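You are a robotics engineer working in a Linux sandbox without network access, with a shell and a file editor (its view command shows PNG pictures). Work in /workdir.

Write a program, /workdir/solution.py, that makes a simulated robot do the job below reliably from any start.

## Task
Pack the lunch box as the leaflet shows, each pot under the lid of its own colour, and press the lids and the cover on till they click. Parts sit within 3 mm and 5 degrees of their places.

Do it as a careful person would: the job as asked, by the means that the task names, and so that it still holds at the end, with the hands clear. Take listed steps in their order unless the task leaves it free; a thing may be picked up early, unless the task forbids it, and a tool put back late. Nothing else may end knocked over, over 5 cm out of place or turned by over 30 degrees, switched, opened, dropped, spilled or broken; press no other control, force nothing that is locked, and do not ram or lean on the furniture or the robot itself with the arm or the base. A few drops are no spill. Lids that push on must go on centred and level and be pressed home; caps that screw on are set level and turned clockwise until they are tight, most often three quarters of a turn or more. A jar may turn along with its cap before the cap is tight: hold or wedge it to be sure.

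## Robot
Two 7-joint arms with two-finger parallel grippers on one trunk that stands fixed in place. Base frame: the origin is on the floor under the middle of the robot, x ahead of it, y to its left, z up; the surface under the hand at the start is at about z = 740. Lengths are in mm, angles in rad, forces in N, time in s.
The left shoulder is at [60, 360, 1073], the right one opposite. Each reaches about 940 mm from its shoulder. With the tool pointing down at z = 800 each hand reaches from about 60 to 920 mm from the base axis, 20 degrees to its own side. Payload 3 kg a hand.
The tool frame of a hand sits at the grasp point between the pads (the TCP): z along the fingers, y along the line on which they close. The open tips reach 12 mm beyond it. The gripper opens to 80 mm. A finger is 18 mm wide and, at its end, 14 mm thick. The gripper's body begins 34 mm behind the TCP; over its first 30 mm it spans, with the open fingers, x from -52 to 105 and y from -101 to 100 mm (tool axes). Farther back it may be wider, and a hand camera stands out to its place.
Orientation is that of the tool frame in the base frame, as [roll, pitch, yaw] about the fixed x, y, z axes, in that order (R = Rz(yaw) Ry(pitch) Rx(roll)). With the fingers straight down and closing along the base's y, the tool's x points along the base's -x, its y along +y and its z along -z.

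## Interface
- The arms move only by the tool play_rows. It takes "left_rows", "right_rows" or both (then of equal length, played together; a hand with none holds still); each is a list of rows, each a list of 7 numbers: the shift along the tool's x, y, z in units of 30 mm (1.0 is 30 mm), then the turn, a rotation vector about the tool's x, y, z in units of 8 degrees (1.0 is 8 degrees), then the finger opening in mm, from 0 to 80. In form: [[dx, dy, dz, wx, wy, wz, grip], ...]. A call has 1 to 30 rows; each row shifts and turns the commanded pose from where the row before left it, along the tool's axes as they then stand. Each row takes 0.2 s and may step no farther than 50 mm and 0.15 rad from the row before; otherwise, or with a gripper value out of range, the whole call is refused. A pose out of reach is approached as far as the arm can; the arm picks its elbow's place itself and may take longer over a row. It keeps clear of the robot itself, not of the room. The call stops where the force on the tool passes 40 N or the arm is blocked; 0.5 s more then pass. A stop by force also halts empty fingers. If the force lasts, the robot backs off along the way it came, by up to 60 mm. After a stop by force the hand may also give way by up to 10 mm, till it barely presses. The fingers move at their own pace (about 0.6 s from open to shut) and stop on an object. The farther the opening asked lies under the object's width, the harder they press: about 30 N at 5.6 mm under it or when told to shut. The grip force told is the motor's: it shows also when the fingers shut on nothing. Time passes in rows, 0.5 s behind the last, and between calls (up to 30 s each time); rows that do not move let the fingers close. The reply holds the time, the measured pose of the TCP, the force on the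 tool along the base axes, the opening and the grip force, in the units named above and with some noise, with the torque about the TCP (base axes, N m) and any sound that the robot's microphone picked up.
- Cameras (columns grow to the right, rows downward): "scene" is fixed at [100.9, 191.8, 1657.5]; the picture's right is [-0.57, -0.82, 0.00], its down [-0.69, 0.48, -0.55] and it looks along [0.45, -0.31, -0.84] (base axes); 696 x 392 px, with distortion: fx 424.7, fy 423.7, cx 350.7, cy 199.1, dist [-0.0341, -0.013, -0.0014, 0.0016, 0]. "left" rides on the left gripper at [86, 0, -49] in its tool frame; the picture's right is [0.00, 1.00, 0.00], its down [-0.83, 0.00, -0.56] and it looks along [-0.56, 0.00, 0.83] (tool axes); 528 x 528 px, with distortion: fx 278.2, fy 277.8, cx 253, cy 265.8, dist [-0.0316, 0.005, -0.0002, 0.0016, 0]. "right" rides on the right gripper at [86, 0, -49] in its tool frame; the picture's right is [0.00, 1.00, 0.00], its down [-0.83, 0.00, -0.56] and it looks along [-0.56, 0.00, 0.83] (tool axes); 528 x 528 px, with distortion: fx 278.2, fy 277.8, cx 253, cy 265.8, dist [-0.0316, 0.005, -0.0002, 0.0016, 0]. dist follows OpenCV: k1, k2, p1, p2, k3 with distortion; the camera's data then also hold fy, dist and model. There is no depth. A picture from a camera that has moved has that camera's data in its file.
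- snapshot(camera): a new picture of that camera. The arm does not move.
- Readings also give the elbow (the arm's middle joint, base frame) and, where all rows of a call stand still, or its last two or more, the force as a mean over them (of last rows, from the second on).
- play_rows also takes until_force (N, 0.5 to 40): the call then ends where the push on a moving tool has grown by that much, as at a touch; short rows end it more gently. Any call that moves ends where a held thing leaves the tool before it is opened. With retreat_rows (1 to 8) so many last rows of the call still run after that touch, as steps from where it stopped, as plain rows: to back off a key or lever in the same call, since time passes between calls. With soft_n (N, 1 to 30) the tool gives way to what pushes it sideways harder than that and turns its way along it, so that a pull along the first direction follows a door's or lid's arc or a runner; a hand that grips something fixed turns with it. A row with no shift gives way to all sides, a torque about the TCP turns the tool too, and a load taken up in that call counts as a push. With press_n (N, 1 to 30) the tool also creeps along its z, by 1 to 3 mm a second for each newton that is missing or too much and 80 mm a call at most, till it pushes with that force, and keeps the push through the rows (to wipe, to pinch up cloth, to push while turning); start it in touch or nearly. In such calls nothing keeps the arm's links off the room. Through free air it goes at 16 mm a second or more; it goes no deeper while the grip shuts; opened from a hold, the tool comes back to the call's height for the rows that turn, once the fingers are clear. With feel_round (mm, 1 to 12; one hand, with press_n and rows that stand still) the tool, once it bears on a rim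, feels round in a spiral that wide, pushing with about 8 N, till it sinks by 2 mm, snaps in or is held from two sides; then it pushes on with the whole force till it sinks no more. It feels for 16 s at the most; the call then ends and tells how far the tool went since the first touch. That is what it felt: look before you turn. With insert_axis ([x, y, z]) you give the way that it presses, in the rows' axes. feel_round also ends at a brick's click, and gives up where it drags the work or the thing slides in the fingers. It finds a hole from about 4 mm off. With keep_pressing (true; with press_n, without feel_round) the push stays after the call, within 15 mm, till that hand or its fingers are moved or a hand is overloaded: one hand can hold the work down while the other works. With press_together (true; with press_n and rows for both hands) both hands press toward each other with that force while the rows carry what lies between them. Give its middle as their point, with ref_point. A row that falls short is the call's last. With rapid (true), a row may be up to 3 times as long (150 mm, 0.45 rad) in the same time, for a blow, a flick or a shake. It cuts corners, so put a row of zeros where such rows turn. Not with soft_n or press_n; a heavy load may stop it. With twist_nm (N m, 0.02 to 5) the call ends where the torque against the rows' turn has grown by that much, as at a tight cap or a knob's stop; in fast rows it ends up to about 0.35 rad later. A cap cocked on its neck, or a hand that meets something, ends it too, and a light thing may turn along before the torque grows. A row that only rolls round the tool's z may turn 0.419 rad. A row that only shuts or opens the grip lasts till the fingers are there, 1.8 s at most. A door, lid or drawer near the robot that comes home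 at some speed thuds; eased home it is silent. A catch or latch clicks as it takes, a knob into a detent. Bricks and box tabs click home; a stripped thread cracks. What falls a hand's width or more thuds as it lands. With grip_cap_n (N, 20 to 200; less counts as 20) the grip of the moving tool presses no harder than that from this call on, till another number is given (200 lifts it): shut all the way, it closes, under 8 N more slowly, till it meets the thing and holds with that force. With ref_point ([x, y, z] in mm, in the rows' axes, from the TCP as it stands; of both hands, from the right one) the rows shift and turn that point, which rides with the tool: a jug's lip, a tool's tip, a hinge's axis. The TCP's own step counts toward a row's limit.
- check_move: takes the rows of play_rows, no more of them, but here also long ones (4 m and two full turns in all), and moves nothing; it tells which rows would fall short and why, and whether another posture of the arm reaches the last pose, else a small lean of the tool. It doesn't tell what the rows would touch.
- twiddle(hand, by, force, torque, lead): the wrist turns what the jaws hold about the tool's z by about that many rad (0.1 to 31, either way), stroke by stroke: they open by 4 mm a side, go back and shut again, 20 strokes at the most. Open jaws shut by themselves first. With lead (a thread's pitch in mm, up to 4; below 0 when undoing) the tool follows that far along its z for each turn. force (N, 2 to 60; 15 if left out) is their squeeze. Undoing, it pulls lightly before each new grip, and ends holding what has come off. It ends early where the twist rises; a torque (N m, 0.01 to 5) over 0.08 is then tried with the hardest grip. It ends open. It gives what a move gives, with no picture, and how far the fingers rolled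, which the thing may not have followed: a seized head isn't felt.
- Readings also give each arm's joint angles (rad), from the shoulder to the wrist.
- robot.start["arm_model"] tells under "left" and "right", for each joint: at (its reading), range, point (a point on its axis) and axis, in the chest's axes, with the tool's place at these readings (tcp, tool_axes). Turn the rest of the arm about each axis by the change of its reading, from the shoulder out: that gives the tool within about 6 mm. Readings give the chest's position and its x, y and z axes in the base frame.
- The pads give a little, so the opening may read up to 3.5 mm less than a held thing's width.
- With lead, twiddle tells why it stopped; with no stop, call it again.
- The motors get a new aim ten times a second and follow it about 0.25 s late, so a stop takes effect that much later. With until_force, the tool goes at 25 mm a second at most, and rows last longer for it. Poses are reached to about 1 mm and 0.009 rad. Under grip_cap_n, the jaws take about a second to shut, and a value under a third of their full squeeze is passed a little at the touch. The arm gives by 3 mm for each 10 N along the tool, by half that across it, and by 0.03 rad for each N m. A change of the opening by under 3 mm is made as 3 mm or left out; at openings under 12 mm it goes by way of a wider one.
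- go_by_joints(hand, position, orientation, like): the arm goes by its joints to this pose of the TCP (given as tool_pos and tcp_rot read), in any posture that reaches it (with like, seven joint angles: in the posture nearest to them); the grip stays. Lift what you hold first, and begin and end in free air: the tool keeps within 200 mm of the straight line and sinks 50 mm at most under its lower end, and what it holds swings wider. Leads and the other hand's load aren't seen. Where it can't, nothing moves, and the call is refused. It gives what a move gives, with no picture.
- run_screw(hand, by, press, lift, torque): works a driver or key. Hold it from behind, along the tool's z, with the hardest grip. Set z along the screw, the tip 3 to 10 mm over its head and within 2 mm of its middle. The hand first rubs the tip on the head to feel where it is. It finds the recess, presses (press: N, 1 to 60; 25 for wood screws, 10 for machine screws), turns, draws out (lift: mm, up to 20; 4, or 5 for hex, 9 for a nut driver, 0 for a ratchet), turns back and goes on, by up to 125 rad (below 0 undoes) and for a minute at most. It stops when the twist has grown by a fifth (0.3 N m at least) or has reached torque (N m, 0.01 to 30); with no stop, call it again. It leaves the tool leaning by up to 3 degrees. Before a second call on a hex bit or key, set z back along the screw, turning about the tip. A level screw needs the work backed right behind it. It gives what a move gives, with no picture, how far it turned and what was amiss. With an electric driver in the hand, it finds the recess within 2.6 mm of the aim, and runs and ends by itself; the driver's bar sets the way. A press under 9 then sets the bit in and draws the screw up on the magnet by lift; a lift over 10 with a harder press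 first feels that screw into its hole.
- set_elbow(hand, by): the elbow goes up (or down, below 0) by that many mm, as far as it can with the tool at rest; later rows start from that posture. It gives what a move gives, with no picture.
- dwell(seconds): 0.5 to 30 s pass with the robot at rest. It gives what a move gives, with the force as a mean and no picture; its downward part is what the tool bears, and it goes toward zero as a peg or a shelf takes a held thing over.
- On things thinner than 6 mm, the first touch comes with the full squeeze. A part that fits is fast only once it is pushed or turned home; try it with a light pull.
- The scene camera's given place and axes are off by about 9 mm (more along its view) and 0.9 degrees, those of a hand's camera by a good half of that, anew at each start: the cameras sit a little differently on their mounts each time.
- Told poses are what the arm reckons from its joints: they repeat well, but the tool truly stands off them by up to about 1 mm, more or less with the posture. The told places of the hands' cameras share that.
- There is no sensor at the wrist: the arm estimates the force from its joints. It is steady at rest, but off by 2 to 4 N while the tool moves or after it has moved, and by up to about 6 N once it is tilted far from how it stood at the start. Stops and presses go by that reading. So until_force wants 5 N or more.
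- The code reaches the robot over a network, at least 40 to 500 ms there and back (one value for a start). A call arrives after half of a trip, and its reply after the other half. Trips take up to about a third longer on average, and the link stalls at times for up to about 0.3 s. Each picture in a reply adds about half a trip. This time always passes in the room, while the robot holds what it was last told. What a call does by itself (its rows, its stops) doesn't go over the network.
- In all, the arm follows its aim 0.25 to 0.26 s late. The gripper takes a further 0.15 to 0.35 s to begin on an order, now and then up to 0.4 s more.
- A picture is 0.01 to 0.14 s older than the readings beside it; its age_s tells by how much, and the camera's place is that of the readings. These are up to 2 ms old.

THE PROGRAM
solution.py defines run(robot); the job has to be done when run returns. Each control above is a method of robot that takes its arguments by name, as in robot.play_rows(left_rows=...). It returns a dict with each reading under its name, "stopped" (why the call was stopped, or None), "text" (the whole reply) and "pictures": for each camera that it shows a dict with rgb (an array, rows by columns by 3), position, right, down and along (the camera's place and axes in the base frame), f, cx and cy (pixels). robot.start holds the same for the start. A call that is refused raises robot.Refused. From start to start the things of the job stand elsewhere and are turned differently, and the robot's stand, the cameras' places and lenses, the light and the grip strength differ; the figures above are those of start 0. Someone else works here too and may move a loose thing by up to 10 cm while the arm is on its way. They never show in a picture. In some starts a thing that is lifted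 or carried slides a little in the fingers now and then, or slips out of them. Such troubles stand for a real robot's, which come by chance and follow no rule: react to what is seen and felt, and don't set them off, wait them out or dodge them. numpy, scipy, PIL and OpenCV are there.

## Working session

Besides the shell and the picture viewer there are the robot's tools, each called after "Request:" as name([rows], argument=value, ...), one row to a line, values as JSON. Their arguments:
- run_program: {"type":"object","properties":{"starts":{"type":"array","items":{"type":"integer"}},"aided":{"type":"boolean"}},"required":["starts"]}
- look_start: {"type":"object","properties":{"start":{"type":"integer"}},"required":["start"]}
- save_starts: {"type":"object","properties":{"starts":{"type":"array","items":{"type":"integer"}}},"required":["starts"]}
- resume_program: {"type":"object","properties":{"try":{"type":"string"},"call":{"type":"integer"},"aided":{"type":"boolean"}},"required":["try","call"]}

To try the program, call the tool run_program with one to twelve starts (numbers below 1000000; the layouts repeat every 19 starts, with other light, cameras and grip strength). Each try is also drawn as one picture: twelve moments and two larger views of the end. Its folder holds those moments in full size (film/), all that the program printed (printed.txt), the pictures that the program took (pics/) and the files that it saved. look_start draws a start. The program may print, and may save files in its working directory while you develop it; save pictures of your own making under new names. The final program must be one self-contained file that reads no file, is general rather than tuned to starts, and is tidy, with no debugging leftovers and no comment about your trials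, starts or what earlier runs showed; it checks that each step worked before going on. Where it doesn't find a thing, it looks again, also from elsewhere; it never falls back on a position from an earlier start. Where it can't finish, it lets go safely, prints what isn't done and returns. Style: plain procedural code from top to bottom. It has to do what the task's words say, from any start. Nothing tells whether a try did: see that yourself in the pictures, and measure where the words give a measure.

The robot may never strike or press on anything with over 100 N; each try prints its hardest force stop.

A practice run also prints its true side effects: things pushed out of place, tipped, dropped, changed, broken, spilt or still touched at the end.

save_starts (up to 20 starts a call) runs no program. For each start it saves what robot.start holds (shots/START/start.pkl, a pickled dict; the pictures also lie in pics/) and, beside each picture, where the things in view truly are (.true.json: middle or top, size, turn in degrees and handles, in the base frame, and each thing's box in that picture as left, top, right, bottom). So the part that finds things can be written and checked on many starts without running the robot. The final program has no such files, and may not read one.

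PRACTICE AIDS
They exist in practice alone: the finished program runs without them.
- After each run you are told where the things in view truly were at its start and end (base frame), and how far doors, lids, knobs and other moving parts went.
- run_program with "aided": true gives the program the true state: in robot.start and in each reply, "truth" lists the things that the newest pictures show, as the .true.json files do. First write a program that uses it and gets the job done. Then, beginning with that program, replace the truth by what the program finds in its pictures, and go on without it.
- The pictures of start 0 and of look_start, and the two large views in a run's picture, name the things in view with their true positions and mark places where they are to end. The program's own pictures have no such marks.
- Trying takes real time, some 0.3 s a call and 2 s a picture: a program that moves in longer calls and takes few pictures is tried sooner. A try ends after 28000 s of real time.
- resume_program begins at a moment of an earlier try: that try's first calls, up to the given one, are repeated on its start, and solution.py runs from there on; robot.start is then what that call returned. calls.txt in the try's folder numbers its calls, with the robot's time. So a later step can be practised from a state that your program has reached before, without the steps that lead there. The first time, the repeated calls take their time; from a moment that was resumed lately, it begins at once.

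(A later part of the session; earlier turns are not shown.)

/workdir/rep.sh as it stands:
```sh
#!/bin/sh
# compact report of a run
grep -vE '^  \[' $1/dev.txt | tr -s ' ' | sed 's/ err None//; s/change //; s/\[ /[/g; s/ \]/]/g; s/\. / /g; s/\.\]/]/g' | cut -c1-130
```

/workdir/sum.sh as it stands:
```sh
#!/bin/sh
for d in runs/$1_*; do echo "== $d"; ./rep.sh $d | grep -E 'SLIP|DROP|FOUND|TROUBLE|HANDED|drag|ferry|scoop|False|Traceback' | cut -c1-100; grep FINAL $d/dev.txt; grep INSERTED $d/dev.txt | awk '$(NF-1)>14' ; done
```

Request:
run_program(starts=[140,141,142,143,144,145,149,151,152,153,155,157], aided=true)

```text
start 140: the program ran to its end; ended at 1127 s after 563 calls; force stops 0; side effects: none; picture: runs/033_start140/film.png
truly, at the start (base frame, mm): lunch box middle [694.0, -88.0, 753.0], turned 174.0 degrees; white divider middle [570.0, -330.0, 760.0], turned -75.0 degrees; orange divider middle [611.0, -320.0, 760.0], turned -75.0 degrees; red pot middle [545.0, -74.0, 761.0], turned 3.0 degrees; yellow pot middle [432.0, 122.0, 761.0], turned -50.0 degrees; green pot middle [613.0, 177.0, 761.0], turned 71.0 degrees; blue pot middle [403.0, -56.0, 761.0], turned 129.0 degrees; ice pack middle [590.0, -463.0, 757.0], turned -67.0 degrees; picnic spoon middle [479.0, -187.0, 746.0], turned -130.0 degrees; red lid middle [731.0, 72.0, 746.0], turned -157.0 degrees; yellow lid middle [850.0, 165.0, 746.0], turned 12.0 degrees; green lid middle [826.0, 62.0, 746.0], turned 55.0 degrees; blue lid middle [581.0, 59.0, 746.0], turned -43.0 degrees; lunch box cover middle [764.0, -304.0, 768.0], turned -90.0 degrees; slotted block middle [591.0, -325.0, 746.0], turned -75.0 degrees; crank grip middle [700.0, 233.0, 758.0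], turned -90.0 degrees
truly, at the end (base frame, mm): lunch box middle [696.0, -88.0, 753.0], turned 174.0 degrees; orange divider middle [723.0, -90.0, 760.0], turned -95.0 degrees; red pot middle [752.0, -124.0, 765.0], turned -32.0 degrees; yellow pot middle [686.0, -118.0, 765.0], turned -114.0 degrees; green pot middle [758.0, -62.0, 765.0], turned 20.0 degrees; ice pack middle [630.0, -81.0, 761.0], turned -6.0 degrees; picnic spoon middle [630.0, -81.0, 779.0], turned 174.0 degrees; red lid middle [752.0, -124.0, 783.0], turned -109.0 degrees; yellow lid middle [686.0, -118.0, 783.0], turned -68.0 degrees; green lid middle [758.0, -62.0, 783.0], turned -42.0 degrees; blue lid middle [691.0, -56.0, 783.0], turned -93.0 degrees; lunch box cover middle [696.0, -88.0, 787.0], turned 174.0 degrees; napkin middle [473.0, -649.0, 759.0], its own corners [[562.0, -609.0, 741.0], [558.0, -707.0, 744.0], [455.0, -742.0, 741.0], [416.0, -538.0, 743.0]], 25% lying open; pillar middle [709.0, 400.0, 781.0], turned -90.0 degrees; mill case middle [740.0, 535.0, 825.0], turned -90.0 degrees; slotted block middle [591.0, -325.0, 746.0], turned -75.0 degrees

start 141: the program ran to its end; ended at 889 s after 534 calls; force stops 0; side effects: none; picture: runs/033_start141/film.png
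truly, at the start (base frame, mm): lunch box middle [568.0, -135.0, 753.0], turned 165.0 degrees; white divider middle [491.0, -364.0, 760.0], turned -101.0 degrees; orange divider middle [532.0, -372.0, 760.0], turned -101.0 degrees; red pot middle [568.0, 147.0, 761.0], turned -84.0 degrees; yellow pot middle [678.0, 6.0, 761.0], turned -124.0 degrees; green pot middle [478.0, 130.0, 761.0], turned 64.0 degrees; blue pot middle [679.0, 161.0, 761.0], turned -156.0 degrees; ice pack middle [752.0, -177.0, 757.0], turned 17.0 degrees; picnic spoon middle [606.0, -371.0, 746.0], turned -175.0 degrees; red lid middle [563.0, 22.0, 746.0], turned 162.0 degrees; yellow lid middle [767.0, -54.0, 746.0], turned 22.0 degrees; green lid middle [334.0, -19.0, 746.0], turned -177.0 degrees; blue lid middle [806.0, 159.0, 746.0], turned 38.0 degrees; lunch box cover middle [732.0, -358.0, 768.0], turned -90.0 degrees; grinding cone middle [530.0, 285.0, 753.0], turned -90.0 degrees; dome nut middle [592.0, 285.0, 751.0], turned -90.0 degrees
truly, at the end (base frame, mm): lunch box middle [570.0, -134.0, 753.0], turned 165.0 degrees; white divider middle [596.0, -141.0, 760.0], turned 165.0 degrees; orange divider middle [595.0, -141.0, 760.0], turned -105.0 degrees; red pot middle [620.0, -180.0, 765.0], turned -114.0 degrees; yellow pot middle [554.0, -163.0, 765.0], turned -175.0 degrees; green pot middle [635.0, -120.0, 765.0], turned 4.0 degrees; blue pot middle [571.0, -102.0, 765.0], turned -147.0 degrees; ice pack middle [506.0, -117.0, 761.0], turned -15.0 degrees; picnic spoon middle [507.0, -117.0, 779.0], turned 165.0 degrees; red lid middle [620.0, -180.0, 783.0], turned 122.0 degrees; yellow lid middle [554.0, -163.0, 783.0], turned 39.0 degrees; green lid middle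 [635.0, -120.0, 783.0], turned 86.0 degrees; blue lid middle [571.0, -102.0, 783.0], turned 39.0 degrees; lunch box cover middle [570.0, -134.0, 787.0], turned 165.0 degrees; napkin middle [423.0, -649.0, 759.0], its own corners [[512.0, -609.0, 741.0], [508.0, -707.0, 744.0], [405.0, -742.0, 741.0], [366.0, -538.0, 743.0]], 25% lying open; thumb nut middle [530.0, 410.0, 746.0], turned -90.0 degrees

start 142: the program ran to its end; ended at 1108 s after 611 calls; force stops 1, the hardest at 40 N; side effects: none; picture: runs/033_start142/film.png
truly, at the start (base frame, mm): lunch box middle [662.0, -89.0, 753.0], turned 8.0 degrees; white divider middle [439.0, -267.0, 760.0], turned -80.0 degrees; orange divider middle [481.0, -260.0, 760.0], turned -80.0 degrees; red pot middle [557.0, 164.0, 761.0], turned -53.0 degrees; yellow pot middle [453.0, -56.0, 761.0], turned 150.0 degrees; green pot middle [672.0, 77.0, 761.0], turned 24.0 degrees; blue pot middle [897.0, 203.0, 761.0], turned -173.0 degrees; ice pack middle [464.0, -137.0, 757.0], turned 91.0 degrees; picnic spoon middle [395.0, -417.0, 746.0], turned -4.0 degrees; red lid middle [760.0, 118.0, 746.0], turned -108.0 degrees; yellow lid middle [768.0, 216.0, 746.0], turned 15.0 degrees; green lid middle [342.0, -62.0, 746.0], turned 65.0 degrees; blue lid middle [572.0, 73.0, 746.0], turned 170.0 degrees; lunch box cover middle [683.0, -350.0, 768.0], turned -167.0 degrees; grinding cone middle [530.0, 335.0, 753.0], turned -90.0 degrees; dome nut middle [592.0, 335.0, 751.0], turned -90.0 degrees
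truly, at the end (base frame, mm): lunch box middle [661.0, -90.0, 753.0], turned 8.0 degrees; white divider middle [635.0, -94.0, 760.0], turned -172.0 degrees; orange divider middle [635.0, -94.0, 760.0], turned -82.0 degrees; red pot middle [598.0, -69.0, 765.0], turned -87.0 degrees; yellow pot middle [662.0, -57.0, 765.0], turned 114.0 degrees; green pot middle [606.0, -130.0, 765.0], turned -13.0 degrees; blue pot middle [672.0, -120.0, 765.0], turned 96.0 degrees; ice pack middle [725.0, -82.0, 761.0], turned -172.0 degrees; picnic spoon middle [726.0, -81.0, 779.0], turned 9.0 degrees; red lid middle [598.0, -69.0, 783.0], turned 173.0 degrees; yellow lid middle [662.0, -57.0, 783.0], turned -55.0 degrees; green lid middle [606.0, -130.0, 783.0], turned 33.0 degrees; blue lid middle [672.0, -120.0, 783.0], turned 133.0 degrees; lunch box cover middle [661.0, -90.0, 787.0], turned -172.0 degrees; napkin middle [423.0, -599.0, 759.0], its own corners [[512.0, -559.0, 741.0], [508.0, -657.0, 744.0], [405.0, -692.0, 741.0], [366.0, -488.0, 743.0]], 25% lying open; red slat middle [360.0, -920.0, 746.0], turned -92.0 degrees

start 143: the program ran to its end; ended at 1079 s after 556 calls; force stops 0; side effects: none; picture: runs/033_start143/film.png
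truly, at the start (base frame, mm): lunch box middle [677.0, -212.0, 753.0], turned -8.0 degrees; white divider middle [513.0, -430.0, 760.0], turned -81.0 degrees; orange divider middle [554.0, -423.0, 760.0], turned -81.0 degrees; red pot middle [536.0, 21.0, 761.0], turned 91.0 degrees; yellow pot middle [342.0, 55.0, 761.0], turned -135.0 degrees; green pot middle [443.0, 19.0, 761.0], turned 97.0 degrees; blue pot middle [718.0, 34.0, 761.0], turned -147.0 degrees; ice pack middle [394.0, -442.0, 757.0], turned 24.0 degrees; picnic spoon middle [456.0, -288.0, 746.0], turned -136.0 degrees; red lid middle [472.0, -133.0, 746.0], turned -25.0 degrees; yellow lid middle [732.0, 135.0, 746.0], turned 73.0 degrees; green lid middle [589.0, -65.0, 746.0], turned 62.0 degrees; blue lid middle [856.0, 82.0, 746.0], turned 135.0 degrees; lunch box cover middle [699.0, -465.0, 768.0], turned -117.0 degrees; crank grip middle [650.0, 183.0, 758.0], turned -90.0 degrees; grinding cone middle [530.0, 235.0, 753.0], turned -90.0 degrees
truly, at the end (base frame, mm): lunch box middle [678.0, -212.0, 753.0], turned -8.0 degrees; white divider middle [652.0, -207.0, 760.0], turned 172.0 degrees; orange divider middle [652.0, -207.0, 760.0], turned -98.0 degrees; red pot middle [623.0, -173.0, 765.0], turned 40.0 degrees; yellow pot middle [688.0, -182.0, 765.0], turned 163.0 degrees; green pot middle [614.0, -234.0, 765.0], turned 45.0 degrees; blue pot middle [680.0, -243.0, 765.0], turned 155.0 degrees; ice pack middle [743.0, -221.0, 761.0], turned -8.0 degrees; picnic spoon middle [744.0, -222.0, 779.0], turned -8.0 degrees; red lid middle [623.0, -173.0, 783.0], turned 1.0 degrees; yellow lid middle [688.0, -182.0, 783.0], turned 19.0 degrees; green lid middle [614.0,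 -234.0, 783.0], turned 18.0 degrees; blue lid middle [680.0, -243.0, 783.0], turned 28.0 degrees; lunch box cover middle [678.0, -212.0, 787.0], turned 172.0 degrees; napkin middle [423.0, -699.0, 759.0], its own corners [[512.0, -659.0, 741.0], [508.0, -757.0, 744.0], [405.0, -792.0, 741.0], [366.0, -588.0, 743.0]], 25% lying open; slotted block middle [533.0, -426.0, 746.0], turned -81.0 degrees

start 144: the program ran to its end; ended at 2205 s after 1107 calls; force stops 1, the hardest at 40 N; side effects: none; picture: runs/033_start144/film.png
truly, at the start (base frame, mm): lunch box middle [630.0, -80.0, 753.0], turned -90.0 degrees; white divider middle [495.0, -285.0, 760.0], turned -104.0 degrees; orange divider middle [535.0, -295.0, 760.0], turned -104.0 degrees; red pot middle [371.0, -142.0, 761.0], turned 49.0 degrees; yellow pot middle [459.0, -21.0, 761.0], turned -13.0 degrees; green pot middle [465.0, -107.0, 761.0], turned -142.0 degrees; blue pot middle [633.0, 80.0, 761.0], turned 127.0 degrees; ice pack middle [613.0, -273.0, 757.0], turned 9.0 degrees; picnic spoon middle [526.0, -414.0, 746.0], turned 104.0 degrees; red lid middle [798.0, 230.0, 746.0], turned -142.0 degrees; yellow lid middle [589.0, 200.0, 746.0], turned -25.0 degrees; green lid middle [757.0, -68.0, 746.0], turned 43.0 degrees; blue lid middle [350.0, 179.0, 746.0], turned 55.0 degrees; lunch box cover middle [732.0, -308.0, 768.0], turned -90.0 degrees; slotted block middle [515.0, -290.0, 746.0], turned -104.0 degrees; grinding cone middle [530.0, 335.0, 753.0], turned -90.0 degrees
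truly, at the end (base frame, mm): lunch box middle [395.0, -574.0, 763.0], turned -68.0 degrees; white divider middle [384.0, -549.0, 767.0], turned -68.0 degrees; orange divider middle [529.0, -310.0, 755.0], turned -133.0 degrees; yellow pot middle [459.0, -21.0, 761.0], turned -13.0 degrees; green pot middle [465.0, -107.0, 761.0], turned -142.0 degrees; blue pot middle [633.0, 80.0, 761.0], turned 127.0 degrees; ice pack middle [613.0, -273.0, 757.0], turned 9.0 degrees; picnic spoon middle [526.0, -414.0, 746.0], turned 104.0 degrees; red lid middle [798.0, 230.0, 746.0], turned -142.0 degrees; yellow lid middle [589.0, 200.0, 746.0], turned -25.0 degrees; green lid middle [757.0, -68.0, 746.0], turned 43.0 degrees; lunch box cover middle [732.0, -308.0, 768.0], turned -90.0 degrees; napkin middle [427.0, -604.0, 746.0], its own corners [[515.0, -561.0, 741.0], [522.0, -659.0, 741.0], [407.0, -706.0, 743.0], [369.0, -495.0, 741.0]], 25% lying open; grinding cone middle [530.0, 335.0, 753.0], turned -90.0 degrees; pillar middle [659.0, 450.0, 781.0], turned -90.0 degrees; mill case middle [690.0, 585.0, 825.0], turned -90.0 degrees
Stopped: too long.  Not packed: orange divider, red pot, yellow pot, green pot, blue pot, red lid, yellow lid, green lid, blue lid, ice pack, spoon, cover

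start 145: the program ran to its end; ended at 980 s after 534 calls; force stops 0; side effects: none; picture: runs/033_start145/film.png
truly, at the start (base frame, mm): lunch box middle [614.0, -50.0, 753.0], turned -83.0 degrees; white divider middle [505.0, -277.0, 760.0], turned -90.0 degrees; orange divider middle [547.0, -277.0, 760.0], turned -90.0 degrees; red pot middle [446.0, 9.0, 761.0], turned -24.0 degrees; yellow pot middle [394.0, 94.0, 761.0], turned 56.0 degrees; green pot middle [453.0, -144.0, 761.0], turned -7.0 degrees; blue pot middle [555.0, 147.0, 761.0], turned 97.0 degrees; ice pack middle [623.0, -302.0, 757.0], turned -1.0 degrees; picnic spoon middle [589.0, -435.0, 746.0], turned 18.0 degrees; red lid middle [894.0, 192.0, 746.0], turned 5.0 degrees; yellow lid middle [756.0, -3.0, 746.0], turned 135.0 degrees; green lid middle [679.0, 135.0, 746.0], turned 6.0 degrees; blue lid middle [765.0, 121.0, 746.0], turned 100.0 degrees; lunch box cover middle [734.0, -304.0, 768.0], turned -90.0 degrees; crank grip middle [650.0, 283.0, 758.0], turned -90.0 degrees; dome nut middle [592.0, 335.0, 751.0], turned -90.0 degrees
truly, at the end (base frame, mm): lunch box middle [615.0, -50.0, 753.0], turned -83.0 degrees; white divider middle [612.0, -24.0, 760.0], turned -83.0 degrees; orange divider middle [612.0, -24.0, 760.0], turned -173.0 degrees; yellow pot middle [646.0, -53.0, 765.0], turned 13.0 degrees; green pot middle [577.0, 5.0, 765.0], turned -25.0 degrees; blue pot middle [585.0, -61.0, 765.0], turned 60.0 degrees; ice pack middle [623.0, -115.0, 761.0], turned -83.0 degrees; picnic spoon middle [623.0, -114.0, 779.0], turned -83.0 degrees; red lid middle [639.0, 13.0, 783.0], turned 27.0 degrees; yellow lid middle [646.0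, -53.0, 783.0], turned 161.0 degrees; green lid middle [577.0, 5.0, 783.0], turned 112.0 degrees; blue lid middle [585.0, -61.0, 783.0], turned 18.0 degrees; lunch box cover middle [615.0, -50.0, 787.0], turned -83.0 degrees; napkin middle [423.0, -599.0, 759.0], its own corners [[512.0, -559.0, 741.0], [508.0, -657.0, 744.0], [405.0, -692.0, 741.0], [366.0, -488.0, 743.0]], 25% lying open; grinding cone middle [530.0, 335.0, 753.0], turned -90.0 degrees; mill case middle [690.0, 585.0, 825.0], turned -90.0 degrees

start 149: the program ran to its end; ended at 1289 s after 630 calls; force stops 1, the hardest at 40 N; side effects: none; picture: runs/033_start149/film.png
truly, at the start (base frame, mm): lunch box middle [630.0, -230.0, 753.0], turned -90.0 degrees; white divider middle [487.0, -438.0, 760.0], turned -86.0 degrees; orange divider middle [529.0, -435.0, 760.0], turned -86.0 degrees; red pot middle [372.0, -148.0, 761.0], turned 153.0 degrees; yellow pot middle [640.0, -47.0, 761.0], turned 26.0 degrees; green pot middle [465.0, -277.0, 761.0], turned -11.0 degrees; blue pot middle [480.0, -167.0, 761.0], turned 46.0 degrees; ice pack middle [612.0, -454.0, 757.0], turned 7.0 degrees; picnic spoon middle [395.0, -576.0, 746.0], turned -70.0 degrees; red lid middle [699.0, 60.0, 746.0], turned -33.0 degrees; yellow lid middle [750.0, -267.0, 746.0], turned -163.0 degrees; green lid middle [533.0, 9.0, 746.0], turned -167.0 degrees; blue lid middle [812.0, 46.0, 746.0], turned -57.0 degrees; lunch box cover middle [732.0, -458.0, 768.0], turned -90.0 degrees; grinding cone middle [530.0, 185.0, 753.0], turned -90.0 degrees; slotted block middle [508.0, -437.0, 746.0], turned -86.0 degrees
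truly, at the end (base frame, mm): lunch box middle [631.0, -229.0, 753.0], turned -90.0 degrees; white divider middle [631.0, -202.0, 760.0], turned -90.0 degrees; orange divider middle [631.0, -202.0, 760.0], turned -180.0 degrees; red pot middle [662.0, -169.0, 765.0], turned 115.0 degrees; yellow pot middle [662.0, -234.0, 765.0], turned -9.0 degrees; green pot middle [599.0, -170.0, 765.0], turned -25.0 degrees; blue pot middle [600.0, -236.0, 765.0], turned 19.0 degrees; ice pack middle [631.0, -294.0, 761.0], turned -90.0 degrees; picnic spoon middle [631.0, -294.0, 779.0], turned -90.0 degrees; red lid middle [662.0, -169.0, 783.0], turned -79.0 degrees; yellow lid middle [662.0, -234.0, 783.0], turned -121.0 degrees; green lid middle [599.0, -170.0, 783.0], turned 148.0 degrees; blue lid middle [600.0, -236.0, 783.0], turned -148.0 degrees; lunch box cover middle [631.0, -229.0, 787.0], turned -90.0 degrees; napkin middle [423.0, -749.0, 759.0], its own corners [[512.0, -709.0, 741.0], [508.0, -807.0, 744.0], [405.0, -842.0, 741.0], [366.0, -638.0, 743.0]], 25% lying open; slotted block middle [508.0, -437.0, 746.0], turned -86.0 degrees

start 151: the program ran to its end; ended at 1018 s after 570 calls; force stops 0; side effects: none; picture: runs/033_start151/film.png
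truly, at the start (base frame, mm): lunch box middle [661.0, -173.0, 753.0], turned -84.0 degrees; white divider middle [552.0, -366.0, 760.0], turned -96.0 degrees; orange divider middle [594.0, -371.0, 760.0], turned -96.0 degrees; red pot middle [615.0, -21.0, 761.0], turned 148.0 degrees; yellow pot middle [450.0, 48.0, 761.0], turned 17.0 degrees; green pot middle [798.0, 91.0, 761.0], turned 173.0 degrees; blue pot middle [465.0, -73.0, 761.0], turned 38.0 degrees; ice pack middle [480.0, -206.0, 757.0], turned 14.0 degrees; picnic spoon middle [446.0, -446.0, 746.0], turned 82.0 degrees; red lid middle [719.0, 5.0, 746.0], turned 12.0 degrees; yellow lid middle [790.0, -230.0, 746.0], turned -69.0 degrees; green lid middle [899.0, 140.0, 746.0], turned 58.0 degrees; blue lid middle [544.0, 160.0, 746.0], turned -47.0 degrees; lunch box cover middle [740.0, -409.0, 768.0], turned -104.0 degrees; crank grip middle [700.0, 183.0, 758.0], turned -90.0 degrees; dome nut middle [642.0, 235.0, 751.0], turned -90.0 degrees
truly, at the end (base frame, mm): lunch box middle [663.0, -173.0, 753.0], turned -85.0 degrees; white divider middle [661.0, -146.0, 760.0], turned -85.0 degrees; orange divider middle [661.0, -146.0, 760.0], turned -174.0 degrees; yellow pot middle [695.0, -177.0, 765.0], turned -22.0 degrees; blue pot middle [634.0, -181.0, 765.0], turned 14.0 degrees; ice pack middle [669.0, -237.0, 761.0], turned -85.0 degrees; picnic spoon middle [668.0, -237.0, 779.0], turned -85.0 degrees; red lid middle [688.0, -111.0, 783.0], turned -7.0 degrees; yellow lid middle [695.0, -177.0, 783.0], turned -35.0 degrees; green lid middle [627.0, -117.0, 783.0], turned 132.0 degrees; blue lid middle [634.0, -181.0, 783.0], turned -86.0 degrees; lunch box cover middle [663.0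, -173.0, 787.0], turned -85.0 degrees; napkin middle [473.0, -699.0, 759.0], its own corners [[562.0, -659.0, 741.0], [558.0, -757.0, 744.0], [455.0, -792.0, 741.0], [416.0, -588.0, 743.0]], 25% lying open; slotted block middle [573.0, -369.0, 746.0], turned -96.0 degrees; mill case middle [740.0, 485.0, 825.0], turned -90.0 degrees

start 152: the program ran to its end; ended at 890 s after 536 calls; force stops 0; side effects: none; picture: runs/033_start152/film.png
truly, at the start (base frame, mm): lunch box middle [697.0, -232.0, 753.0], turned 141.0 degrees; white divider middle [535.0, -443.0, 760.0], turned -88.0 degrees; orange divider middle [577.0, -441.0, 760.0], turned -88.0 degrees; red pot middle [384.0, -26.0, 761.0], turned 131.0 degrees; yellow pot middle [732.0, 50.0, 761.0], turned -23.0 degrees; green pot middle [359.0, -182.0, 761.0], turned 39.0 degrees; blue pot middle [525.0, -192.0, 761.0], turned 1.0 degrees; ice pack middle [426.0, -282.0, 757.0], turned 63.0 degrees; picnic spoon middle [589.0, -551.0, 746.0], turned -93.0 degrees; red lid middle [553.0, 69.0, 746.0], turned -36.0 degrees; yellow lid middle [526.0, -83.0, 746.0], turned -23.0 degrees; green lid middle [672.0, -72.0, 746.0], turned -96.0 degrees; blue lid middle [818.0, 42.0, 746.0], turned -61.0 degrees; lunch box cover middle [730.0, -470.0, 768.0], turned -89.0 degrees; crank grip middle [650.0, 133.0, 758.0], turned -90.0 degrees; dome nut middle [592.0, 185.0, 751.0], turned -90.0 degrees
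truly, at the end (base frame, mm): lunch box middle [698.0, -233.0, 753.0], turned 141.0 degrees; white divider middle [719.0, -250.0, 760.0], turned -39.0 degrees; orange divider middle [719.0, -250.0, 760.0], turned -129.0 degrees; red pot middle [724.0, -295.0, 765.0], turned 42.0 degrees; yellow pot middle [674.0, -253.0, 765.0], turned 1.0 degrees; ice pack middle [649.0, -192.0, 761.0], turned 141.0 degrees; picnic spoon middle [649.0, -192.0, 779.0], turned 141.0 degrees; red lid middle [724.0, -295.0, 783.0], turned -27.0 degrees; yellow lid middle [674.0, -253.0, 783.0], turned -4.0 degrees; green lid middle [763.0, -247.0, 783.0], turned -161.0 degrees; blue lid middle [713.0, -204.0, 783.0], turned -104.0 degrees; lunch box cover middle [698.0, -233.0, 787.0], turned -39.0 degrees; napkin middle [423.0, -749.0, 759.0], its own corners [[512.0, -709.0, 741.0], [508.0, -807.0, 744.0], [405.0, -842.0, 741.0], [366.0, -638.0, 743.0]], 25% lying open; slotted block middle [556.0, -442.0, 746.0], turned -88.0 degrees; thumb nut middle [530.0, 310.0, 746.0], turned -90.0 degrees; mill case middle [690.0, 435.0, 825.0], turned -90.0 degrees

start 153: the program ran to its end; ended at 1087 s after 517 calls; force stops 0; side effects: none; picture: runs/033_start153/film.png
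truly, at the start (base frame, mm): lunch box middle [691.0, -109.0, 753.0], turned 164.0 degrees; white divider middle [477.0, -349.0, 760.0], turned -101.0 degrees; orange divider middle [518.0, -357.0, 760.0], turned -101.0 degrees; red pot middle [391.0, -181.0, 761.0], turned 17.0 degrees; yellow pot middle [693.0, 48.0, 761.0], turned 165.0 degrees; green pot middle [494.0, -135.0, 761.0], turned -71.0 degrees; blue pot middle [581.0, 192.0, 761.0], turned -176.0 degrees; ice pack middle [623.0, -339.0, 757.0], turned -3.0 degrees; picnic spoon middle [579.0, -492.0, 746.0], turned -1.0 degrees; red lid middle [351.0, 174.0, 746.0], turned -11.0 degrees; yellow lid middle [735.0, 160.0, 746.0], turned -123.0 degrees; green lid middle [364.0, -96.0, 746.0], turned -96.0 degrees; blue lid middle [895.0, 144.0, 746.0], turned 101.0 degrees; lunch box cover middle [746.0, -317.0, 768.0], turned -93.0 degrees; grinding cone middle [530.0, 285.0, 753.0], turned -90.0 degrees; dome nut middle [592.0, 285.0, 751.0], turned -90.0 degrees
truly, at the end (base frame, mm): lunch box middle [693.0, -109.0, 753.0], turned 165.0 degrees; orange divider middle [718.0, -115.0, 760.0], turned -105.0 degrees; red pot middle [741.0, -154.0, 765.0], turned -28.0 degrees; yellow pot middle [677.0, -136.0, 765.0], turned 110.0 degrees; red lid middle [741.0, -154.0, 783.0], turned -86.0 degrees; yellow lid middle [677.0, -136.0, 783.0], turned 167.0 degrees; green lid middle [757.0, -96.0, 783.0], turned -147.0 degrees; blue lid middle [694.0, -77.0, 783.0], turned -3.0 degrees; lunch box cover middle [693.0, -109.0, 787.0], turned 165.0 degrees; napkin middle [423.0, -649.0, 759.0], its own corners [[512.0, -609.0, 741.0], [508.0, -707.0, 744.0], [405.0, -742.0, 741.0], [366.0, -538.0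, 743.0]], 25% lying open; thumb nut middle [530.0, 410.0, 746.0], turned -90.0 degrees; bearing bush middle [587.0, 410.0, 749.0], turned -90.0 degrees; thumb nut middle [530.0, 352.0, 746.0], turned -90.0 degrees; slotted block middle [497.0, -353.0, 746.0], turned -101.0 degrees; mill case middle [690.0, 535.0, 825.0], turned -90.0 degrees; pillar middle [659.0, 400.0, 781.0], turned -90.0 degrees

start 155: the program ran to its end; ended at 1362 s after 675 calls; force stops 0; side effects: none; picture: runs/033_start155/film.png
truly, at the start (base frame, mm): lunch box middle [557.0, -141.0, 753.0], turned 164.0 degrees; white divider middle [460.0, -342.0, 760.0], turned -89.0 degrees; orange divider middle [502.0, -341.0, 760.0], turned -89.0 degrees; red pot middle [370.0, -95.0, 761.0], turned 22.0 degrees; yellow pot middle [470.0, 190.0, 761.0], turned 7.0 degrees; green pot middle [599.0, 32.0, 761.0], turned 62.0 degrees; blue pot middle [584.0, 190.0, 761.0], turned -27.0 degrees; ice pack middle [732.0, -133.0, 757.0], turned 177.0 degrees; picnic spoon middle [519.0, -474.0, 746.0], turned -115.0 degrees; red lid middle [754.0, 166.0, 746.0], turned -45.0 degrees; yellow lid middle [731.0, 72.0, 746.0], turned -167.0 degrees; green lid middle [449.0, 41.0, 746.0], turned -56.0 degrees; blue lid middle [899.0, 179.0, 746.0], turned 154.0 degrees; lunch box cover middle [741.0, -357.0, 768.0], turned -91.0 degrees; grinding cone middle [530.0, 285.0, 753.0], turned -90.0 degrees; dome nut middle [592.0, 285.0, 751.0], turned -90.0 degrees
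truly, at the end (base frame, mm): lunch box middle [558.0, -141.0, 753.0], turned 164.0 degrees; orange divider middle [583.0, -148.0, 760.0], turned 74.0 degrees; red pot middle [606.0, -186.0, 765.0], turned -39.0 degrees; yellow pot middle [543.0, -169.0, 765.0], turned -58.0 degrees; red lid middle [606.0, -186.0, 783.0], turned -50.0 degrees; yellow lid middle [543.0, -169.0, 783.0], turned -167.0 degrees; green lid middle [623.0, -128.0, 783.0], turned -115.0 degrees; blue lid middle [560.0, -109.0, 783.0], turned 18.0 degrees; lunch box cover middle [558.0, -141.0, 787.0], turned 164.0 degrees; napkin middle [423.0, -649.0, 759.0], its own corners [[512.0, -609.0, 741.0], [508.0, -707.0, 744.0], [405.0, -742.0, 741.0], [366.0, -538.0, 743.0]], 25% lying open; thumb nut middle [530.0, 410.0, 746.0], turned -90.0 degrees; bearing bush middle [587.0, 410.0, 749.0], turned -90.0 degrees; thumb nut middle [530.0, 352.0, 746.0], turned -90.0 degrees; slotted block middle [481.0, -342.0, 746.0], turned -89.0 degrees; mill case middle [690.0, 535.0, 825.0], turned -90.0 degrees; pillar middle [659.0, 400.0, 781.0], turned -90.0 degrees

start 157: the program ran to its end; ended at 1137 s after 666 calls; force stops 0; side effects: none; picture: runs/033_start157/film.png
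truly, at the start (base frame, mm): lunch box middle [677.0, -13.0, 753.0], turned -92.0 degrees; white divider middle [549.0, -208.0, 760.0], turned -94.0 degrees; orange divider middle [591.0, -211.0, 760.0], turned -94.0 degrees; red pot middle [673.0, 191.0, 761.0], turned 31.0 degrees; yellow pot middle [513.0, -61.0, 761.0], turned -10.0 degrees; green pot middle [809.0, -81.0, 761.0], turned 43.0 degrees; blue pot middle [473.0, 174.0, 761.0], turned -61.0 degrees; ice pack middle [649.0, -241.0, 757.0], turned 0.0 degrees; picnic spoon middle [427.0, -203.0, 746.0], turned -79.0 degrees; red lid middle [575.0, 194.0, 746.0], turned -143.0 degrees; yellow lid middle [800.0, 100.0, 746.0], turned 66.0 degrees; green lid middle [500.0, 69.0, 746.0], turned -80.0 degrees; blue lid middle [876.0, 287.0, 746.0], turned -112.0 degrees; lunch box cover middle [769.0, -262.0, 768.0], turned -97.0 degrees; grinding cone middle [580.0, 385.0, 753.0], turned -90.0 degrees; thumb nut middle [580.0, 452.0, 746.0], turned -90.0 degrees
truly, at the end (base frame, mm): lunch box middle [679.0, -12.0, 753.0], turned -92.0 degrees; white divider middle [679.0, 15.0, 760.0], turned -92.0 degrees; orange divider middle [680.0, 14.0, 760.0], turned -2.0 degrees; yellow pot middle [710.0, -20.0, 765.0], turned -35.0 degrees; blue pot middle [649.0, -18.0, 765.0], turned -105.0 degrees; ice pack middle [677.0, -79.0, 761.0], turned -92.0 degrees; picnic spoon middle [677.0, -78.0, 779.0], turned -92.0 degrees; red lid middle [712.0, 47.0, 783.0], turned -128.0 degrees; yellow lid middle [710.0, -20.0, 783.0], turned 30.0 degrees; green lid middle [650.0, 49.0, 783.0], turned -125.0 degrees; blue lid middle [649.0, -18.0, 783.0], turned 130.0 degrees; lunch box cover middle [679.0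, -12.0, 787.0], turned -92.0 degrees; napkin middle [473.0, -549.0, 759.0], its own corners [[562.0, -509.0, 741.0], [558.0, -607.0, 744.0], [455.0, -642.0, 741.0], [416.0, -438.0, 743.0]], 25% lying open; thumb nut middle [580.0, 510.0, 746.0], turned -90.0 degrees; thumb nut middle [580.0, 452.0, 746.0], turned -90.0 degrees; bearing bush middle [637.0, 510.0, 749.0], turned -90.0 degrees
```

```bash
cd /workdir && ./sum.sh 033; for d in runs/033_*; do echo $d $(grep -c JOINTS $d/dev.txt) $(grep -c REFUSED $d/dev.txt) $(grep -c 'out of reach' $d/dev.txt) $(grep -c 'other arm' $d/dev.txt); done
```

```text
== runs/033_start140
TAKE red lid left ferry cost 17 slant 0/0 w 56 [732 71 740 -57] 
SLIP red lid
FOUND red lid pics 41-49 [608 -87 763 137] err [0.6 0 0.4] tilt 43/43 in box 7s
TAKE red lid right ferry cost 10 slant 30/16 w 56 [608 -87 763 175] 
TAKE yellow lid left ferry cost 43 slant 12/12 w 56 [851 164 740 -45] 
TAKE green lid left ferry cost 44 slant 24/24 w 56 [827 61 740 -29] 
FINAL wd 0.9/0/-1 od 0.9/0/0 rp 0.5/0 yp 0.5/0 gp 0.8/0 bp 1.5/0 rl 0.5/0 yl 0.5/0 gl 0.8/0 bl 1.5/0 ip 1.2/0/-1 ss 1.0/0/-1 cc 0.0/1/-1
== runs/033_start141
SPOT red lid False 0.00/120 [0 0 0 0] err [-46.5 29.9 0] tilt 0/0
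FOUND red lid pics 40-48 [610 -6 740 151] err [0.4 0.8 0] tilt 0/0 6s
SLIP cover
FOUND cover pics 74-82 [732 -357 740 90] err [0.5 1.3 0.5] tilt 0/0 4s
FINAL wd 0.5/0/0 od 0.5/0/0 rp 1.0/0 yp 1.7/0 gp 0.6/0 bp 0.8/0 rl 1.0/0 yl 1.7/0 gl 0.6/0 bl 0.8/0 ip 0.9/0/0 ss 0.6/0/0 cc 0.0/1/0
== runs/033_start142
DROP white divider 2 13
FOUND white divider pics 22-30 [515 -250 742 68] err [0.4 -1.5 0] tilt 90/90 11s
HANDED True
SLIP green pot
FOUND green pot pics 44-52 [666 78 740 57] err [0.7 -1.3 0] tilt 0/0 4s
TAKE blue pot left ferry cost 44 slant 24/24 w 49 [897 202 740 -35] 
DROP yellow lid 0 14
FOUND yellow lid pics 64-72 [764 207 740 111] err [-0.4 -0.8 0] tilt 0/0 8s
PLACED green lid False [-1.08 -0.41] 0.07/60
FINAL wd 0.3/0/-0 od 0.3/0/-0 rp 1.2/0 yp 1.8/0 gp 1.0/0 bp 0.3/0 rl 1.2/0 yl 1.8/0 gl 1.0/0 bl 0.3/0 ip 1.5/0/-0 ss 0.3/0/1 cc 0.0/1/-0
== runs/033_start143
DROP white divider 0 15
FOUND white divider pics 22-30 [523 -418 753 95] err [0.7 0.2 0] tilt 0/0 10s
DROP red lid 2 8
FOUND red lid pics 50-58 [567 -138 750 -169] err [0.7 0.4 0.3] tilt 19/20 7s
TAKE red lid right ferry cost 2 slant 20/1 w 56 [567 -138 750 -7] 
TAKE yellow lid left ferry cost 16 slant 0/0 w 56 [733 135 740 -74] 
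TAKE blue lid left ferry cost 50 slant 31/31 w 56 [857 83 740 -38] 
FINAL wd 1.2/0/0 od 1.2/0/0 rp 0.6/0 yp 1.0/0 gp 0.8/0 bp 0.6/0 rl 0.6/0 yl 1.0/0 gl 0.8/0 bl 0.6/0 ip 0.4/0/0 ss 1.4/0/0 cc 0.0/1/0
== runs/033_start144
DROP orange divider 2 11
FOUND orange divider pics 25-33 [561 -232 755 64] err [0.4 0.3 0.2] tilt 32/32 12s
PLACED orange divider False [0.4 0.4] 0.57/81
FOUND orange divider pics 37-45 [634 -53 757 179] err [0.6 0.8 0.8] tilt 8/8 in box 6s
SPOT box False 0.00/361 [0 0 0 0] err [2.4 25.7 -51] tilt 0/9
FOUND box pics 48-59 [392 -573 740 -67] err [-2.3 1.4 -17] tilt 0/9 in box 1s
SPOT box False 0.12/202 [0 0 0 -0] err [-2.3 1.4 -17] tilt 0/9
FOUND box pics 61-72 [392 -572 740 -67] err [-2.3 1.5 -17] tilt 0/9 in box 1s
INSERTED orange divider False 226 calls
SLIP orange divider
FOUND orange divider pics 87-95 [504 -210 742 11] err [1.1 0.6 0] tilt 90/90 12s
HANDED True
INSERTED orange divider False 0 calls
INSERTED orange divider False 168 calls
SLIP orange divider
FOUND orange divider pics 112-120 [579 -131 740 -119] err [0.3 0.6 0] tilt 0/0 9s
INSERTED orange divider False 189 calls
INSERTED orange divider False 155 calls
SLIP orange divider
FOUND orange divider pics 152-160 [518 -299 755 47] err [0.6 0.1 -0.3] tilt 90/90 10s
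TROUBLE too long
FINAL wd 1.1/7/-0/T6 od 279.6/-5/25/T90 rp 366.5/-4 yp 548.3/-4 gp 440.9/-4 bp 722.0/-4 rl 837.3/-37 yl 785.4/-37 gl 620.5/-37 bl 771.1/-37 ip 409.8/-4/77 ss 245.1/-33/172 cc 429.3/-18/-22
INSERTED orange divider True 16 calls
INSERTED orange divider False 226 calls
INSERTED orange divider False 168 calls
INSERTED orange divider False 189 calls
INSERTED orange divider False 155 calls
== runs/033_start145
SLIP yellow pot
FOUND yellow pot pics 31-39 [394 94 740 81] err [-0.3 0.1 0] tilt 0/0 13s
TAKE red lid left ferry cost 58 slant 31/31 w 56 [894 192 740 -45] 
FINAL wd 0.4/0/-0 od 0.4/0/-0 rp 0.8/0 yp 0.7/0 gp 0.3/0 bp 0.5/0 rl 0.8/0 yl 0.7/0 gl 0.3/0 bl 0.5/0 ip 0.3/0/-0 ss 1.0/0/-0 cc 0.0/1/-0
INSERTED cover True 16 calls
== runs/033_start149
DROP white divider 1 10
FOUND white divider pics 22-30 [542 -389 742 111] err [0.2 -1.1 0] tilt 90/90 9s
TAKE white divider right drag cost 120 slant 90/0 w 0 [542 -389 742 111] 
HANDED True
DROP red lid 1 8
FOUND red lid pics 51-59 [700 14 740 157] err [0.6 -1.9 0] tilt 0/0 5s
SPOT box False 0.75/4 [0 0 0 -0] err [0.4 -0.7 0] tilt 0/0
TAKE blue lid left ferry cost 32 slant 12/12 w 56 [813 46 740 -42] 
TAKE ice pack right ferry cost 34 slant 12/12 w 47 [613 -455 740 97] 
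TAKE spoon right drag cost 25 slant 0/0 w 0 [395 -577 740 20] 
FINAL wd 0.6/0/-0 od 0.6/0/-0 rp 0.5/0 yp 1.5/0 gp 0.9/0 bp 0.3/0 rl 0.5/0 yl 1.5/0 gl 0.9/0 bl 0.3/0 ip 0.4/0/-0 ss 0.5/0/-0 cc 0.0/1/-0
INSERTED white divider True 16 calls
INSERTED red lid True 22 calls
== runs/033_start151
TAKE green lid left ferry cost 275 slant 34/34 w 56 [900 139 740 171] 
SLIP ice pack
FOUND ice pack pics 62-70 [479 -206 740 104] err [0.5 -0.3 0] tilt 0/0 12s
FINAL wd 0.8/0/-0 od 0.8/0/1 rp 0.4/0 yp 0.6/0 gp 0.5/0 bp 1.9/0 rl 0.4/0 yl 0.6/0 gl 0.5/0 bl 1.9/0 ip 1.1/0/-0 ss 1.3/0/-0 cc 0.0/1/-0
INSERTED white divider True 15 calls
INSERTED orange divider True 43 calls
== runs/033_start152
SLIP blue pot
FOUND blue pot pics 37-45 [523 -189 740 158] err [-1.2 0.4 0] tilt 0/0 14s
TAKE blue lid left ferry cost 38 slant 12/12 w 56 [817 42 740 -26] 
SLIP cover
FOUND cover pics 75-83 [730 -466 740 90] err [-0.5 1.3 0.5] tilt 0/0 3s
FINAL wd 0.6/0/0 od 0.6/0/0 rp 0.6/0 yp 0.7/0 gp 0.8/0 bp 1.0/0 rl 0.6/0 yl 0.7/0 gl 0.8/0 bl 1.0/0 ip 1.7/0/0 ss 1.5/0/0 cc 0.0/1/0
== runs/033_start153
TAKE yellow lid left ferry cost 16 slant 0/0 w 56 [736 161 740 -64] 
TAKE blue lid left drag cost 99 slant 28/28 w 0 [897 145 740 179] 
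TAKE blue lid left ferry cost 43 slant 24/24 w 56 [856 150 740 -31] 
SPOT cover False 0.00/113 [0 0 0 0] err [34.1 62.2 0.5] tilt 0/0
FOUND cover pics 68-76 [714 -376 740 91] err [0.6 1.6 0.5] tilt 0/0 3s
FINAL wd 1.1/0/0 od 1.1/0/0 rp 1.3/0 yp 1.9/0 gp 1.9/0 bp 0.9/0 rl 1.3/0 yl 1.9/0 gl 1.9/0 bl 0.9/0 ip 0.8/0/-1 ss 1.3/0/-1 cc 0.0/1/0
== runs/033_start155
DROP orange divider 2 8
FOUND orange divider pics 26-34 [532 -250 762 -14] err [0.8 0.6 -0.5] tilt 92/92 11s
TAKE orange divider right ferry cost 158 slant 90/6 w 32 [532 -250 762 -14] 
FOUND orange divider pics 36-44 [398 311 742 -157] err [0.1 0.9 0] tilt 90/90 8s
HANDED True
DROP red pot 1 9
FOUND red pot pics 49-57 [428 -129 740 76] err [0.6 0.6 0] tilt 0/0 5s
SLIP blue pot
FOUND blue pot pics 68-76 [578 93 740 153] err [1.2 0.1 0] tilt 0/0 14s
TAKE blue lid left drag cost 115 slant 28/28 w 0 [901 179 740 167] 
TAKE blue lid left ferry cost 89 slant 24/24 w 56 [861 185 740 -13] 
FINAL wd 0.7/0/0 od 0.5/0/0 rp 1.3/0 yp 0.1/0 gp 0.7/0 bp 0.5/0 rl 1.3/0 yl 0.1/0 gl 0.7/0 bl 0.5/0 ip 1.2/0/0 ss 0.5/0/0 cc 0.0/1/0
INSERTED white divider True 18 calls
== runs/033_start157
SLIP orange divider
FOUND orange divider pics 25-33 [592 -207 753 93] err [-0.3 -0.2 -0.4] tilt 0/0 7s
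SPOT red pot False 0.00/126 [-0 -0 0 -0] err [-71.5 -57.7 0] tilt 0/0
FOUND red pot pics 38-46 [748 254 740 44] err [-0.2 2.2 0] tilt 0/0 9s
TAKE green pot right ferry cost 30 slant 12/12 w 49 [810 -79 740 31] 
TAKE blue lid left ferry cost 52 slant 12/12 w 56 [876 289 740 -29] 
SLIP blue lid
FOUND blue lid pics 77-85 [481 -57 740 172] err [-0.1 -0.1 0] tilt 0/0 10s
FINAL wd 1.0/0/-0 od 0.5/0/-0 rp 0.6/0 yp 0.6/0 gp 0.8/0 bp 1.2/0 rl 0.6/0 yl 0.6/0 gl 0.8/0 bl 1.2/0 ip 1.6/0/-0 ss 0.7/0/-0 cc 0.0/1/-0
INSERTED green pot True 15 calls
runs/033_start140 12 0 0 0
runs/033_start141 10 0 0 0
runs/033_start142 12 0 0 0
runs/033_start143 10 0 0 0
runs/033_start144 12 0 0 0
runs/033_start145 12 0 0 0
runs/033_start149 10 0 0 0
runs/033_start151 10 0 0 0
runs/033_start152 8 0 0 0
runs/033_start153 10 0 0 0
runs/033_start155 16 0 0 0
runs/033_start157 12 0 0 0
```

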